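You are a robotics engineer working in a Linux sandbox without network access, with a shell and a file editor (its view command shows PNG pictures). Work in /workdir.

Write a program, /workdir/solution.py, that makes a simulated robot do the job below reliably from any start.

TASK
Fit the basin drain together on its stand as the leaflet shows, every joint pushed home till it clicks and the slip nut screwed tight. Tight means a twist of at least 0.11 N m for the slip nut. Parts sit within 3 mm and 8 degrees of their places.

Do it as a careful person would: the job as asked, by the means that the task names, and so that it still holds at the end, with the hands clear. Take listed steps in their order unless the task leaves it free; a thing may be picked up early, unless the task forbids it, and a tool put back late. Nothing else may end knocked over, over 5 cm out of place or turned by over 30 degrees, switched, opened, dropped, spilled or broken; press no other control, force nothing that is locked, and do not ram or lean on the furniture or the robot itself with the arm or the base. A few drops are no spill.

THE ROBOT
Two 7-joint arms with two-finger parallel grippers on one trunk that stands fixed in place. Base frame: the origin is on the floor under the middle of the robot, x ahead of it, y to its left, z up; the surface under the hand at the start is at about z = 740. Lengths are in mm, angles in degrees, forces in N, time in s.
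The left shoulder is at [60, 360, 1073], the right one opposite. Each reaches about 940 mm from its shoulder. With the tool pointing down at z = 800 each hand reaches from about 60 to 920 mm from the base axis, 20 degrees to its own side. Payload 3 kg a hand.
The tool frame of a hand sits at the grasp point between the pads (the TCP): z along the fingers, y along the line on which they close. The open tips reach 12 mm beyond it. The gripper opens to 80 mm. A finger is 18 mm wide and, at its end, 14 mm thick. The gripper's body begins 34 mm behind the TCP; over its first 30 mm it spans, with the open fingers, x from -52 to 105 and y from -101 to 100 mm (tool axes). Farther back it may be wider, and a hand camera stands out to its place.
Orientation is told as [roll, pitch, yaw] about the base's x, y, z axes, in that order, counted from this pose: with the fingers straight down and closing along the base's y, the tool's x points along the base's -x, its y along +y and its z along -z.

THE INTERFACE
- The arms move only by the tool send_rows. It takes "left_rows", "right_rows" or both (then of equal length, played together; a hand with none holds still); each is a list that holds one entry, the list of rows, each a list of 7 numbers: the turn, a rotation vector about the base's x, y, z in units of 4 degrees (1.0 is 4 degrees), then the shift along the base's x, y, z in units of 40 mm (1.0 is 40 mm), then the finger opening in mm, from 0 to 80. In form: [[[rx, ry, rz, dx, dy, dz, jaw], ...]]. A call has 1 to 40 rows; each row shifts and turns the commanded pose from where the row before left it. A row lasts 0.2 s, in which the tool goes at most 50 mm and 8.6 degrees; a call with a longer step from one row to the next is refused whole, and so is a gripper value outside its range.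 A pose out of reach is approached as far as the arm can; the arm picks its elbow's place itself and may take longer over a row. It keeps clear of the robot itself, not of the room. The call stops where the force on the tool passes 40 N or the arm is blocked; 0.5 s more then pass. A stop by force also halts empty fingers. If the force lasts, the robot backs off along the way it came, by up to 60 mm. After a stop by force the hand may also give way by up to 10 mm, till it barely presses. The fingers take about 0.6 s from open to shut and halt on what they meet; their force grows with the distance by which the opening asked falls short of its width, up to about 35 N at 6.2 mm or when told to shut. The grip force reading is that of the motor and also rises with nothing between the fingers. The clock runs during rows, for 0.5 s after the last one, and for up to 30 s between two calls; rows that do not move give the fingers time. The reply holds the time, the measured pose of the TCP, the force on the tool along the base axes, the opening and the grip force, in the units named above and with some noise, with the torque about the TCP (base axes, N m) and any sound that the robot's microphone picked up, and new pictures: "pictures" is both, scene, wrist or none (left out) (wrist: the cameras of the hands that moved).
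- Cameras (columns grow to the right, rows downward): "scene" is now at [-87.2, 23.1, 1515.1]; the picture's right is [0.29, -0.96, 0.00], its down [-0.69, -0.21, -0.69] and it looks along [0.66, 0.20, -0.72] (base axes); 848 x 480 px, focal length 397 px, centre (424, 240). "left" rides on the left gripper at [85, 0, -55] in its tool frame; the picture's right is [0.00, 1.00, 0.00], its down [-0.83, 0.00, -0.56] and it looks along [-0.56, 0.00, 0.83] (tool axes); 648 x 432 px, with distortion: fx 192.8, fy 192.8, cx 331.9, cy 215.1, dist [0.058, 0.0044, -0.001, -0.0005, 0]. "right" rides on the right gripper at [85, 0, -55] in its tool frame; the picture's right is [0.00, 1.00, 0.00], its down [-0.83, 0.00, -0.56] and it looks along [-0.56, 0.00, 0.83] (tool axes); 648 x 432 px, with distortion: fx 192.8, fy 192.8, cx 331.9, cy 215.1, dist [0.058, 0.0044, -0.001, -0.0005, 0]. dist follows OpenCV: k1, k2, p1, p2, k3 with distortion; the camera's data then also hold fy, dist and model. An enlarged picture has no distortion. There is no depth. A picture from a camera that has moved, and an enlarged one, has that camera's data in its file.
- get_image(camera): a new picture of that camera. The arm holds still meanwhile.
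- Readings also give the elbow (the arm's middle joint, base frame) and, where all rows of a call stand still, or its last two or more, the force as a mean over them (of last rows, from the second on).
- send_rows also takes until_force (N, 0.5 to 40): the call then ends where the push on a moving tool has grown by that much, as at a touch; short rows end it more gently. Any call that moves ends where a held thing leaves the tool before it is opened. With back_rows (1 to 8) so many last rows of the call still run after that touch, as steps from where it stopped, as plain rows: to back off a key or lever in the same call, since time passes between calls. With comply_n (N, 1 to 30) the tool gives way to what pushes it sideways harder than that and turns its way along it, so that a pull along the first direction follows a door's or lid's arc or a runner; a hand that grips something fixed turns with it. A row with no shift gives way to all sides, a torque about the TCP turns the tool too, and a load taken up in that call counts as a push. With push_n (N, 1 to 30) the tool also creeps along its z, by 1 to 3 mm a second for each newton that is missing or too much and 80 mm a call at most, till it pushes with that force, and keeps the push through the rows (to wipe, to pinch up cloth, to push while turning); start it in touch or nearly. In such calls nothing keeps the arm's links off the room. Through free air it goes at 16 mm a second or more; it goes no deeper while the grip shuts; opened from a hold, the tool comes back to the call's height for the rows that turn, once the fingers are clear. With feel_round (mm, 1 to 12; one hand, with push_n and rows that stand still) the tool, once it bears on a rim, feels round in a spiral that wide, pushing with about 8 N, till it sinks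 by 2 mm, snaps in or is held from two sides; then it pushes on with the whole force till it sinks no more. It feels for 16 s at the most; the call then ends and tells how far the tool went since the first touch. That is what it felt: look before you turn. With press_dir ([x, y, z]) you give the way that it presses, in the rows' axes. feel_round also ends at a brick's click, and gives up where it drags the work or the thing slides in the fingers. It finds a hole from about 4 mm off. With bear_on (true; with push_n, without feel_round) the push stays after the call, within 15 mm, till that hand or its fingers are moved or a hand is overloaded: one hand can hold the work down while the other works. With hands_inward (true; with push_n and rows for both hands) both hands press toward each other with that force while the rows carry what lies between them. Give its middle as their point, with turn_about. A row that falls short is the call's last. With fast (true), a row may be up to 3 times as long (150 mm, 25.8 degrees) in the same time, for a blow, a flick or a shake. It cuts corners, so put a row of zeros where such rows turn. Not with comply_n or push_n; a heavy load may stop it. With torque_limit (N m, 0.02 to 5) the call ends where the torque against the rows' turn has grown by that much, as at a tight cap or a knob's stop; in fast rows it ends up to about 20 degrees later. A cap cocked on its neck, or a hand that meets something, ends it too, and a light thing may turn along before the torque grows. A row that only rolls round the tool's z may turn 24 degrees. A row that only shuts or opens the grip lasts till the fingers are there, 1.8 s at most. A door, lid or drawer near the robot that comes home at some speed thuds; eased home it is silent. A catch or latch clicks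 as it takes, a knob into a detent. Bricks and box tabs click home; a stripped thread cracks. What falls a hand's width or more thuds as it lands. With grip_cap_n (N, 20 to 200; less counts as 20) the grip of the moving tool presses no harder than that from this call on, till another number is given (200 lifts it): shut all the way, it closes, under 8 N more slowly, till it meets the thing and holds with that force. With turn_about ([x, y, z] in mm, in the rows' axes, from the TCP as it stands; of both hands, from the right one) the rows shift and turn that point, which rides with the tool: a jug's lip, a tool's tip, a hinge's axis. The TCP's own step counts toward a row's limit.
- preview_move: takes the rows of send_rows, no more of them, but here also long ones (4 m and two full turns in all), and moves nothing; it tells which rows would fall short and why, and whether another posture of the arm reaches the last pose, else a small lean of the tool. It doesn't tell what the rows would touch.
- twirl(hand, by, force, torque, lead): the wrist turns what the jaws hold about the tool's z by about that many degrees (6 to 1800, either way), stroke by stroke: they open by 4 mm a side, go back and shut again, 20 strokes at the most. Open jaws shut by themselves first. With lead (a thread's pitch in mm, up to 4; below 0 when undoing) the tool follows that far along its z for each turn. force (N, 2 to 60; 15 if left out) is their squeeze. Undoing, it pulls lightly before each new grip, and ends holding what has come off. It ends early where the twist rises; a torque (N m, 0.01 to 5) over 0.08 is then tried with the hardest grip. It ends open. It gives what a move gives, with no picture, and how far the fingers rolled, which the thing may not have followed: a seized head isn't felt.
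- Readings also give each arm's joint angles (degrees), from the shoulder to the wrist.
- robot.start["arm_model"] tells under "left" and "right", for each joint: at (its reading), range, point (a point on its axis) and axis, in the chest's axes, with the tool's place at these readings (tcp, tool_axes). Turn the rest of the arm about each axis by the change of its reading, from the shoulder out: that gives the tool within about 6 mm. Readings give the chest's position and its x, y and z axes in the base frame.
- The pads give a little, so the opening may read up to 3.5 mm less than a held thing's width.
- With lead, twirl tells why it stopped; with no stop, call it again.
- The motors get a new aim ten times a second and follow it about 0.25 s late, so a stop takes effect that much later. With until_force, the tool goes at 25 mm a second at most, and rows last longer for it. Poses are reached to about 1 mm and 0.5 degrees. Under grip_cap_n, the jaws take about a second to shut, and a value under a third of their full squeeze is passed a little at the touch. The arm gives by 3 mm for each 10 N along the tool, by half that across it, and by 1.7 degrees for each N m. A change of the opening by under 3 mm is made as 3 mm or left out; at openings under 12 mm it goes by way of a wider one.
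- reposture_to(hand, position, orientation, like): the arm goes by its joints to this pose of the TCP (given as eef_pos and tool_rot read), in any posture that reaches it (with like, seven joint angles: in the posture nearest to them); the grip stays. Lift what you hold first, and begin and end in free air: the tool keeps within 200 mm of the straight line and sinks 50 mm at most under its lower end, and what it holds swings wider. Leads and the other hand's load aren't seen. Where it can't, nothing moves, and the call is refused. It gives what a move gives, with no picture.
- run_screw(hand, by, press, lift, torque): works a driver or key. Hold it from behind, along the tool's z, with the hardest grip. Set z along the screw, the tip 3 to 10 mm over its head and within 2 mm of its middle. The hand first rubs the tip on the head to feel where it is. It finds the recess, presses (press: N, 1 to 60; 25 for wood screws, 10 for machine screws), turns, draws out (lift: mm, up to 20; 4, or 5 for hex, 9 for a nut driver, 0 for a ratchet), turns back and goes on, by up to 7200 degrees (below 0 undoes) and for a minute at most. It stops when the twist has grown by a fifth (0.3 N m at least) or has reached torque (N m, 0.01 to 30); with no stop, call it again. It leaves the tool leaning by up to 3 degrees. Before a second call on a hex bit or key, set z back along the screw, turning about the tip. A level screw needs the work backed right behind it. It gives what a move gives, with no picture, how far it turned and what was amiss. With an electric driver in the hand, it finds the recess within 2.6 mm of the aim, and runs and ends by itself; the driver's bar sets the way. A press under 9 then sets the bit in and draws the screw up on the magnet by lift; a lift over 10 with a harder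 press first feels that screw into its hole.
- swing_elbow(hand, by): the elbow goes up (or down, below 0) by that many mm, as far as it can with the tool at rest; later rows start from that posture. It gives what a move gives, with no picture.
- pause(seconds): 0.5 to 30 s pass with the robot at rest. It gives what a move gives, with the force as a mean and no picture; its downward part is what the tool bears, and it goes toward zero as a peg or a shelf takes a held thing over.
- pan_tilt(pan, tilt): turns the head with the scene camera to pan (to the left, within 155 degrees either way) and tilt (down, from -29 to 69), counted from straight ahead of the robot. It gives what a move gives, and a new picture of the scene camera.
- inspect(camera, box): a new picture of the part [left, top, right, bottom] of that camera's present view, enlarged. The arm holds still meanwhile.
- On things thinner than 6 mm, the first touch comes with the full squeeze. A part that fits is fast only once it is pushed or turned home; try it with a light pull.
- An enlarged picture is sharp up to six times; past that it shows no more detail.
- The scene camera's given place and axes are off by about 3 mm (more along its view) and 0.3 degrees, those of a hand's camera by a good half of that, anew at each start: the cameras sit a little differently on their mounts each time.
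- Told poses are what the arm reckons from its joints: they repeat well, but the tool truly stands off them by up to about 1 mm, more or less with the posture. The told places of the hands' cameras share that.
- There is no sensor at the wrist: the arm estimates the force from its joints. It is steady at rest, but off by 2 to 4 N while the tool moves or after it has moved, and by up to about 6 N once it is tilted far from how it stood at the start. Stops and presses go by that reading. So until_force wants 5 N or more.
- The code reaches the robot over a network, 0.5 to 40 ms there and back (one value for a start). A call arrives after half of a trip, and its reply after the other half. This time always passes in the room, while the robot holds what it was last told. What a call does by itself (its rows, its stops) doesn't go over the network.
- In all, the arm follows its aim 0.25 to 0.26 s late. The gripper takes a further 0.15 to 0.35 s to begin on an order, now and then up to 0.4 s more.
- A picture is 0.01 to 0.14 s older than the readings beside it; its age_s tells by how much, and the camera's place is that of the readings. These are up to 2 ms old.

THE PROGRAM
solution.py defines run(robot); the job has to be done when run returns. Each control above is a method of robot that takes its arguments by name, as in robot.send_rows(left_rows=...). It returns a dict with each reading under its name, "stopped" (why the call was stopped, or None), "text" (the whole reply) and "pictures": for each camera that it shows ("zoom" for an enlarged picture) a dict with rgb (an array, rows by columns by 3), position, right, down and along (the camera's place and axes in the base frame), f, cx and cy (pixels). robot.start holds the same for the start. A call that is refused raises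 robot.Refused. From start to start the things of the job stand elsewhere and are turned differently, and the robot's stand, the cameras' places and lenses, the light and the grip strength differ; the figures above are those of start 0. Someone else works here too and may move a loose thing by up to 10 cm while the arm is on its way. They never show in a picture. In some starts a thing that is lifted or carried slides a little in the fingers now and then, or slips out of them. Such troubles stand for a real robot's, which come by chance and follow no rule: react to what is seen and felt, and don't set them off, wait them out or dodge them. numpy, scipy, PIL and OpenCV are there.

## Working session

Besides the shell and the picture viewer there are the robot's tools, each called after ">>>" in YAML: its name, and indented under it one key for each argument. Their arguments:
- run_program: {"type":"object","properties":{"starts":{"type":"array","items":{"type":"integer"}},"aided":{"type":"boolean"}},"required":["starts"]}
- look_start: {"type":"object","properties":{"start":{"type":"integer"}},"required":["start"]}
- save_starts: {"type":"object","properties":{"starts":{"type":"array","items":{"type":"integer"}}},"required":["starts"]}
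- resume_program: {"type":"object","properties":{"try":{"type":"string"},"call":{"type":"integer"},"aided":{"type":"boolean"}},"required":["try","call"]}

Start 0 reads:
t: 0.0
left_eef_pos: [273.3, 721.6, 997.7]
left_tool_rot: [0.0, 0.0, 0.0]
left_ft_force: [0.0, 0.0, 0.0]
left_moment: [0.0, 0.0, 0.0]
left_grip_width: 80.1
left_grip_force: 0.1
left_joint angles: [-60.5, -16.2, 1.1, 148.1, 0.4, 48.1, -59.8]
left_elbow: [56.9, 351.1, 1398.9]
right_eef_pos: [645.7, -38.8, 1062.2]
right_tool_rot: [0.0, 0.0, 0.0]
right_ft_force: [0.0, 0.0, 0.0]
right_moment: [0.0, 0.0, 0.0]
right_grip_width: 80.1
right_grip_force: 0.1
right_joint angles: [24.5, 21.7, 5.0, 90.3, -2.0, 68.1, 29.9]
right_elbow: [232.9, -273.0, 1336.1]
chest position: [-0.1, -0.1, 1073.2]
chest axes: [[1.0, 0.0, 0.0], [0.0, 1.0, 0.0], [0.0, 0.0, 1.0]]
head pan, tilt: [16.8, 46.4]
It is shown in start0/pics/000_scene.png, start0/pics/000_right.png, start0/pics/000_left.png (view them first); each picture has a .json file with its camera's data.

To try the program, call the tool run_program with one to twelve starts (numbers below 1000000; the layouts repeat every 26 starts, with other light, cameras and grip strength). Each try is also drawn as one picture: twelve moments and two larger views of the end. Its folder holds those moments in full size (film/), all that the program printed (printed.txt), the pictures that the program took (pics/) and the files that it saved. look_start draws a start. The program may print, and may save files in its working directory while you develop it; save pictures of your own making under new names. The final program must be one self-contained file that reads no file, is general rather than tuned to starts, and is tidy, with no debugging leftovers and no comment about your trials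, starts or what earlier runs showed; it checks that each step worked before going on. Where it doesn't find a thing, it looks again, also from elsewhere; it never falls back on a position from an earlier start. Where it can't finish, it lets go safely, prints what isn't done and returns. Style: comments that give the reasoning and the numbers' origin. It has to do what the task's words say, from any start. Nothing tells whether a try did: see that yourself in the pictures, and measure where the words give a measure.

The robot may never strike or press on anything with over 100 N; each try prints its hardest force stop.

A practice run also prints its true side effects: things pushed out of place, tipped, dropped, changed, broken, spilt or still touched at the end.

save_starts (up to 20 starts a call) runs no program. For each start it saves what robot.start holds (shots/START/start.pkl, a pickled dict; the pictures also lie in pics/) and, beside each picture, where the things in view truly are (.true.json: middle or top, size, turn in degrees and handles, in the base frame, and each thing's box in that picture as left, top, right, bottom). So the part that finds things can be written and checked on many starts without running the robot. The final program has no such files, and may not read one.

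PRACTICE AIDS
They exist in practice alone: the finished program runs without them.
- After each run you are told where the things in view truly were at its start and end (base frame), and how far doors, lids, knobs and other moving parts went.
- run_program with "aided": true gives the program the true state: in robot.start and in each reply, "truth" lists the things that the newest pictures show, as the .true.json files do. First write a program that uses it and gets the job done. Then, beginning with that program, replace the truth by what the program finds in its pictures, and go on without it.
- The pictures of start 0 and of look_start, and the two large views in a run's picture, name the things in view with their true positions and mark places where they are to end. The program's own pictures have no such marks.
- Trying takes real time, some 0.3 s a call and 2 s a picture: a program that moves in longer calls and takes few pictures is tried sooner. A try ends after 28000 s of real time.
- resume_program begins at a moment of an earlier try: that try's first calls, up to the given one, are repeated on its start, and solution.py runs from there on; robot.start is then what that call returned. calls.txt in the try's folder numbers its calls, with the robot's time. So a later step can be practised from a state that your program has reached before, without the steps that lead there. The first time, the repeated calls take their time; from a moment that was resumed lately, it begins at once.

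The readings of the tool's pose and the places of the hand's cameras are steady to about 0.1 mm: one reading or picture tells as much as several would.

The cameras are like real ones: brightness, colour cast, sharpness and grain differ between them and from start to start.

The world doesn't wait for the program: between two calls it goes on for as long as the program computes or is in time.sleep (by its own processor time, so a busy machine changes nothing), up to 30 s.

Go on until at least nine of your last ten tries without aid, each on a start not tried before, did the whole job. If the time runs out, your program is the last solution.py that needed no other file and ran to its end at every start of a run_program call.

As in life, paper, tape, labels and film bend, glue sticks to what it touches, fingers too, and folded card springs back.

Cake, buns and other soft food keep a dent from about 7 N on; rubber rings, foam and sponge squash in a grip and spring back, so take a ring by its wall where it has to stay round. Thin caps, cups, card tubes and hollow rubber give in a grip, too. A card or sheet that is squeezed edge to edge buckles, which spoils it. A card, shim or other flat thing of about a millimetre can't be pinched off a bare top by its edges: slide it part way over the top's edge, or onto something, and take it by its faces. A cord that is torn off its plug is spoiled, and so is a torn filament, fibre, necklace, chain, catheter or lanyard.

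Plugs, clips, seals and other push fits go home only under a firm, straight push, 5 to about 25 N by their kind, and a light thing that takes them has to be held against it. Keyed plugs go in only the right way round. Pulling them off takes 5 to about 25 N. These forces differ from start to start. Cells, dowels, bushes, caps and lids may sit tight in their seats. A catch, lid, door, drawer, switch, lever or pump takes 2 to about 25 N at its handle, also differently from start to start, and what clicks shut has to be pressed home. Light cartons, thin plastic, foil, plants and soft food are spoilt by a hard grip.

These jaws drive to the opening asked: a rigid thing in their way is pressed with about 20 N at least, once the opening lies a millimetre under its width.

```bash
cd /workdir; ls -laR . | head -50; for f in start0/pics/*.json; do echo $f; cat $f; echo; done; nproc; free -g
```

```text
.:
total 16
drwxr-xr-x  4 agent agent 4096 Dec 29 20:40 .
drwxr-xr-x 22 root  root  4096 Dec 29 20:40 ..
drwxr-xr-x  2 agent agent 4096 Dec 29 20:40 pics
drwxr-xr-x  3 agent agent 4096 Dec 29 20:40 start0

./pics:
total 8
drwxr-xr-x 2 agent agent 4096 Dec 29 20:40 .
drwxr-xr-x 4 agent agent 4096 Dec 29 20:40 ..

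./start0:
total 12
drwxr-xr-x 3 agent agent 4096 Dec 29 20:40 .
drwxr-xr-x 4 agent agent 4096 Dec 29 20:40 ..
drwxr-xr-x 2 agent agent 4096 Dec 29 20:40 pics

./start0/pics:
total 1372
drwxr-xr-x 2 agent agent   4096 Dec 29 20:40 .
drwxr-xr-x 3 agent agent   4096 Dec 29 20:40 ..
-rw-r--r-- 1 agent agent    272 Jan  1  1970 000_left.json
-rw-r--r-- 1 agent agent 360892 Jan  1  1970 000_left.png
-rw-r--r-- 1 agent agent    272 Jan  1  1970 000_right.json
-rw-r--r-- 1 agent agent 423286 Jan  1  1970 000_right.png
-rw-r--r-- 1 agent agent    194 Jan  1  1970 000_scene.json
-rw-r--r-- 1 agent agent 591954 Jan  1  1970 000_scene.png
start0/pics/000_left.json
{"position": [188.3, 722.0, 1053.5], "right": [0.0032, 1.0, -0.0006], "down": [0.8272, -0.0023, 0.5618], "along": [0.5618, -0.0023, -0.8272], "f": 192.8, "cx": 331.9, "cy": 215.1, "fy": 192.8, "dist": [0.058, 0.0044, -0.001, -0.0005, 0], "model": "radial", "age_s": 0.135}
start0/pics/000_right.json
{"position": [560.4, -38.6, 1117.3], "right": [0.0027, 1.0, -0.0009], "down": [0.8274, -0.0017, 0.5617], "along": [0.5617, -0.0023, -0.8274], "f": 192.8, "cx": 331.9, "cy": 215.1, "fy": 192.8, "dist": [0.058, 0.0044, -0.001, -0.0005, 0], "model": "radial", "age_s": 0.125}
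start0/pics/000_scene.json
{"position": [-87.2, 23.1, 1515.1], "right": [0.289, -0.9573, 0.0], "down": [-0.6928, -0.2091, -0.6902], "along": [0.6607, 0.1994, -0.7236], "f": 397.1, "cx": 424.0, "cy": 240.0, "age_s": 0.135}
2
               total        used        free      shared  buff/cache   available
Mem:               3           0           3           0           0           3
Swap:              0           0           0
```

View /workdir/start0/pics/000_scene.png

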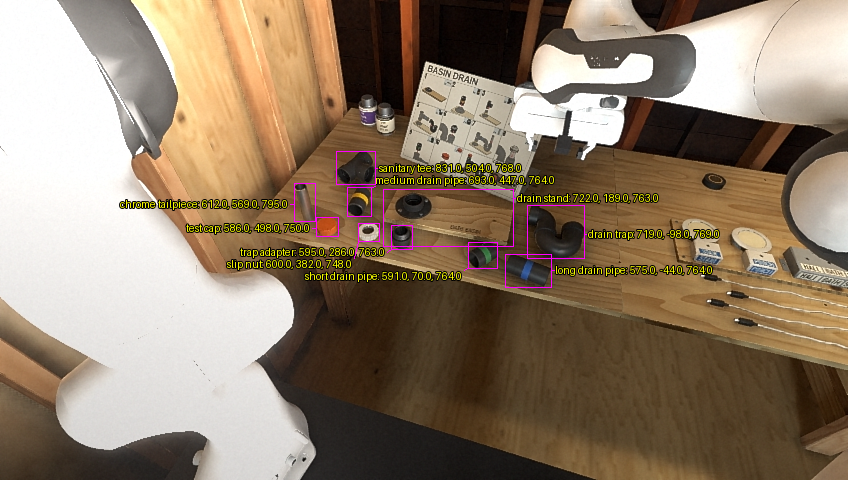

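View /workdir/start0/pics/000_right.png

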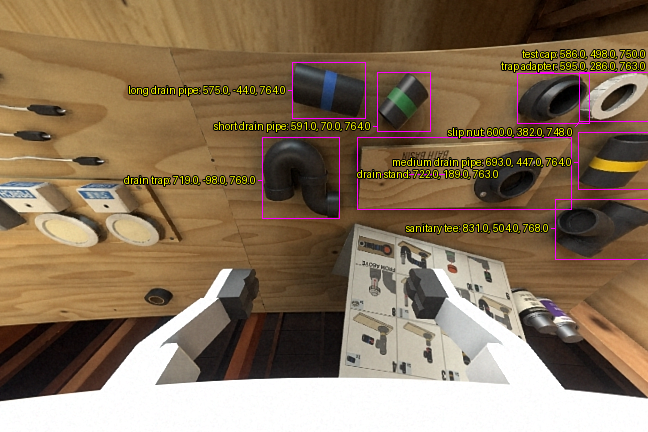

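View /workdir/start0/pics/000_left.png

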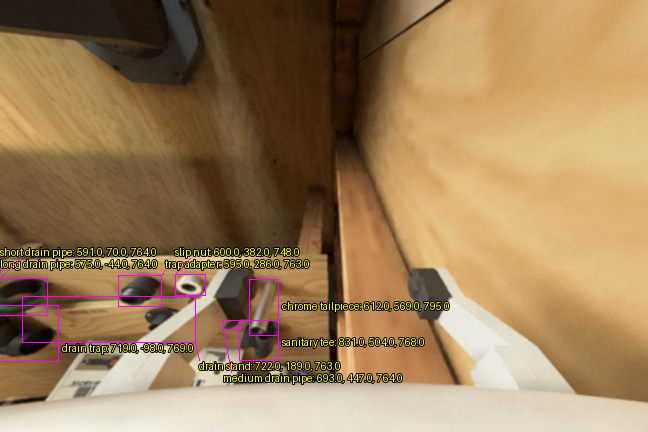

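>>> save_starts:
  starts: [0,1,2,3,4,5,6,7,8,9,10,11,12,13,14,15,16,17,18,19]

```text
shots/0: start.pkl, pics/000_scene.true.json, pics/000_right.true.json, pics/000_left.true.json
shots/1: start.pkl, pics/000_scene.true.json, pics/000_right.true.json, pics/000_left.true.json
shots/2: start.pkl, pics/000_scene.true.json, pics/000_right.true.json, pics/000_left.true.json
shots/3: start.pkl, pics/000_scene.true.json, pics/000_right.true.json, pics/000_left.true.json
shots/4: start.pkl, pics/000_scene.true.json, pics/000_right.true.json, pics/000_left.true.json
shots/5: start.pkl, pics/000_scene.true.json, pics/000_right.true.json, pics/000_left.true.json
shots/6: start.pkl, pics/000_scene.true.json, pics/000_right.true.json, pics/000_left.true.json
shots/7: start.pkl, pics/000_scene.true.json, pics/000_right.true.json, pics/000_left.true.json
shots/8: start.pkl, pics/000_scene.true.json, pics/000_right.true.json, pics/000_left.true.json
shots/9: start.pkl, pics/000_scene.true.json, pics/000_right.true.json, pics/000_left.true.json
shots/10: start.pkl, pics/000_scene.true.json, pics/000_right.true.json, pics/000_left.true.json
shots/11: start.pkl, pics/000_scene.true.json, pics/000_right.true.json, pics/000_left.true.json
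shots/12: start.pkl, pics/000_scene.true.json, pics/000_right.true.json, pics/000_left.true.json
shots/13: start.pkl, pics/000_scene.true.json, pics/000_right.true.json, pics/000_left.true.json
shots/14: start.pkl, pics/000_scene.true.json, pics/000_right.true.json, pics/000_left.true.json
shots/15: start.pkl, pics/000_scene.true.json, pics/000_right.true.json, pics/000_left.true.json
shots/16: start.pkl, pics/000_scene.true.json, pics/000_right.true.json, pics/000_left.true.json
shots/17: start.pkl, pics/000_scene.true.json, pics/000_right.true.json, pics/000_left.true.json
shots/18: start.pkl, pics/000_scene.true.json, pics/000_right.true.json, pics/000_left.true.json
shots/19: start.pkl, pics/000_scene.true.json, pics/000_right.true.json, pics/000_left.true.json
```

>>> save_starts:
  starts: [20,21,22,23,24,25,26,27]

```text
shots/20: start.pkl, pics/000_scene.true.json, pics/000_right.true.json, pics/000_left.true.json
shots/21: start.pkl, pics/000_scene.true.json, pics/000_right.true.json, pics/000_left.true.json
shots/22: start.pkl, pics/000_scene.true.json, pics/000_right.true.json, pics/000_left.true.json
shots/23: start.pkl, pics/000_scene.true.json, pics/000_right.true.json, pics/000_left.true.json
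shots/24: start.pkl, pics/000_scene.true.json, pics/000_right.true.json, pics/000_left.true.json
shots/25: start.pkl, pics/000_scene.true.json, pics/000_right.true.json, pics/000_left.true.json
shots/26: start.pkl, pics/000_scene.true.json, pics/000_right.true.json, pics/000_left.true.json
shots/27: start.pkl, pics/000_scene.true.json, pics/000_right.true.json, pics/000_left.true.json
```

```bash
cd /workdir; ls shots/0 shots/0/pics; cat shots/0/pics/000_scene.true.json; python3 -c "
import pickle
s=pickle.load(open('shots/0/start.pkl','rb'))
for k,v in s.items():
    if k=='pictures': print({c:list(p.keys()) for c,p in v.items()})
    else: print(k, v)
"; python3 -V; pip list 2>/dev/null
```

```text
shots/0:
pics
start.pkl

shots/0/pics:
000_left.json
000_left.png
000_left.true.json
000_right.json
000_right.png
000_right.true.json
000_scene.json
000_scene.png
000_scene.true.json
{"time_s": 0.0, "things": [{"name": "drain stand", "centre": [722.0, 189.0, 763.0], "size": [345.0, 130.0, 47.0], "yaw": -89.0, "tilt": 0, "foot_top_z": [740.0, 787.0], "box": [383, 189, 513, 246]}, {"name": "chrome tailpiece", "centre": [612.0, 569.0, 795.0], "size": [32.0, 32.0, 110.0], "yaw": 152.0, "tilt": 0, "foot_top_z": [740.0, 850.0], "box": [294, 183, 315, 221]}, {"name": "medium drain pipe", "centre": [693.0, 447.0, 764.0], "size": [48.0, 48.0, 76.0], "yaw": 127.0, "tilt": 90, "foot_top_z": [740.0, 788.0], "box": [347, 187, 371, 216]}, {"name": "sanitary tee", "centre": [831.0, 504.0, 768.0], "size": [90.0, 57.0, 110.0], "yaw": -105.0, "tilt": 90, "foot_top_z": [740.0, 797.0], "box": [336, 151, 375, 184]}, {"name": "long drain pipe", "centre": [575.0, -44.0, 764.0], "size": [48.0, 48.0, 100.0], "yaw": 169.0, "tilt": 90, "foot_top_z": [740.0, 788.0], "box": [505, 254, 551, 287]}, {"name":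 "drain trap", "centre": [719.0, -98.0, 769.0], "size": [158.0, 57.0, 146.0], "yaw": 179.0, "tilt": 90, "foot_top_z": [740.0, 797.0], "box": [527, 205, 584, 258]}, {"name": "trap adapter", "centre": [595.0, 286.0, 763.0], "size": [55.0, 55.0, 46.0], "yaw": 104.0, "tilt": 0, "foot_top_z": [740.0, 786.0], "box": [391, 225, 412, 249]}, {"name": "slip nut", "centre": [600.0, 382.0, 748.0], "size": [53.0, 53.0, 16.0], "yaw": 31.0, "tilt": 0, "foot_top_z": [740.0, 756.0], "box": [358, 223, 379, 241]}, {"name": "short drain pipe", "centre": [591.0, 70.0, 764.0], "size": [48.0, 48.0, 58.0], "yaw": 52.0, "tilt": 90, "foot_top_z": [740.0, 788.0], "box": [468, 242, 497, 268]}, {"name": "test cap", "centre": [586.0, 498.0, 750.0], "size": [55.0, 55.0, 20.0], "yaw": -79.0, "tilt": 0, "foot_top_z": [740.0, 760.0], "box": [316, 217, 338, 236]}]}stopped None
text t: 0.0
left_eef_pos: [273.3, 721.6, 997.7]
left_tool_rot: [0.0, 0.0, 0.0]
left_ft_force: [0.0, 0.0, 0.0]
left_moment: [0.0, 0.0, 0.0]
left_grip_width: 80.1
left_grip_force: 0.1
left_joint angles: [-60.5, -16.2, 1.1, 148.1, 0.4, 48.1, -59.8]
left_elbow: [56.9, 351.1, 1398.9]
right_eef_pos: [645.7, -38.8, 1062.2]
right_tool_rot: [0.0, 0.0, 0.0]
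right_ft_force: [0.0, 0.0, 0.0]
right_moment: [0.0, 0.0, 0.0]
right_grip_width: 80.1
right_grip_force: 0.1
right_joint angles: [24.5, 21.7, 5.0, 90.3, -2.0, 68.1, 29.9]
right_elbow: [232.9, -273.0, 1336.1]
chest position: [-0.1, -0.1, 1073.2]
chest axes: [[1.0, 0.0, 0.0], [0.0, 1.0, 0.0], [0.0, 0.0, 1.0]]
head pan, tilt: [16.8, 46.4]
t 0.0
left_eef_pos [273.3, 721.6, 997.7]
left_tool_rot [0.0, 0.0, 0.0]
left_ft_force [0.0, 0.0, 0.0]
left_moment [0.0, 0.0, 0.0]
left_grip_width 80.1
left_grip_force 0.1
left_joint angles [-60.5, -16.2, 1.1, 148.1, 0.4, 48.1, -59.8]
left_elbow [56.9, 351.1, 1398.9]
right_eef_pos [645.7, -38.8, 1062.2]
right_tool_rot [0.0, 0.0, 0.0]
right_ft_force [0.0, 0.0, 0.0]
right_moment [0.0, 0.0, 0.0]
right_grip_width 80.1
right_grip_force 0.1
right_joint angles [24.5, 21.7, 5.0, 90.3, -2.0, 68.1, 29.9]
right_elbow [232.9, -273.0, 1336.1]
chest position [-0.1, -0.1, 1073.2]
chest axes [[1.0, 0.0, 0.0], [0.0, 1.0, 0.0], [0.0, 0.0, 1.0]]
head pan, tilt [16.8, 46.4]
{'scene': ['position', 'right', 'down', 'along', 'f', 'cx', 'cy', 'age_s', 'rgb'], 'right': ['position', 'right', 'down', 'along', 'f', 'cx', 'cy', 'fy', 'dist', 'model', 'age_s', 'rgb'], 'left': ['position', 'right', 'down', 'along', 'f', 'cx', 'cy', 'fy', 'dist', 'model', 'age_s', 'rgb']}
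arm_model {'left': {'at': [-60.53, -16.24, 1.08, 148.1, 0.39, 48.12, -59.76], 'range': [[-164.0, 164.0], [-99.0, 99.0], [-164.0, 164.0], [6.0, 174.0], [-164.0, 164.0], [-33.0, 179.0], [-209.0, 119.0]], 'point': [[60.0, 360.0, 0.0], [60.0, 360.0, 0.0], [16.5, 283.1, 303.4], [56.8, 351.2, 326.5], [229.1, 645.6, 131.6], [229.1, 645.6, 131.6], [273.5, 721.6, 24.6]], 'axis': [[0.0, 0.0, -1.0], [-0.8706, 0.492, 0.0], [0.1376, 0.2434, -0.9601], [-0.8615, 0.5078, 0.0053], [-0.3751, -0.6434, 0.6674], [-0.8638, 0.5038, 0.0002], [0.0, -0.0003, 1.0]], 'slides': [False, False, False, False, False, False, False], 'tcp': [273.5, 721.6, -75.4], 'tool_axes': [[-1.0, 0.0002, 0.0], [0.0002, 1.0, 0.0003], [0.0, 0.0003, -1.0]]}, 'right': {'at': [24.52, 21.69, 5.02, 90.33, -1.98, 68.08, 29.93], 'range': [[-164.0, 164.0], [-99.0, 99.0], [-164.0, 164.0], [6.0, 174.0], [-164.0, 164.0], [-33.0, 179.0], [-209.0, 119.0]], 'point': [[60.0, -360.0, 0.0], [60.0, -360.0, 0.0], [166.2, -311.5, 293.6], [232.7, -273.3, 263.3], [569.5, -82.6, 196.3], [569.5, -82.6, 196.3], [645.8, -38.7, 89.3]], 'axis': [[0.0, 0.0, 1.0], [-0.4151, 0.9098, 0.0], [0.3362, 0.1534, 0.9292], [-0.4874, 0.8726, 0.0323], [0.8039, 0.4629, -0.3735], [-0.4989, 0.8667, 0.0002], [-0.0003, 0.0001, -1.0]], 'slides': [False, False, False, False, False, False, False], 'tcp': [645.8, -38.7, -10.7], 'tool_axes': [[-1.0, 0.0, 0.0003], [0.0, 1.0, 0.0001], [-0.0003, 0.0001, -1.0]]}}
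Python 3.13.15
```

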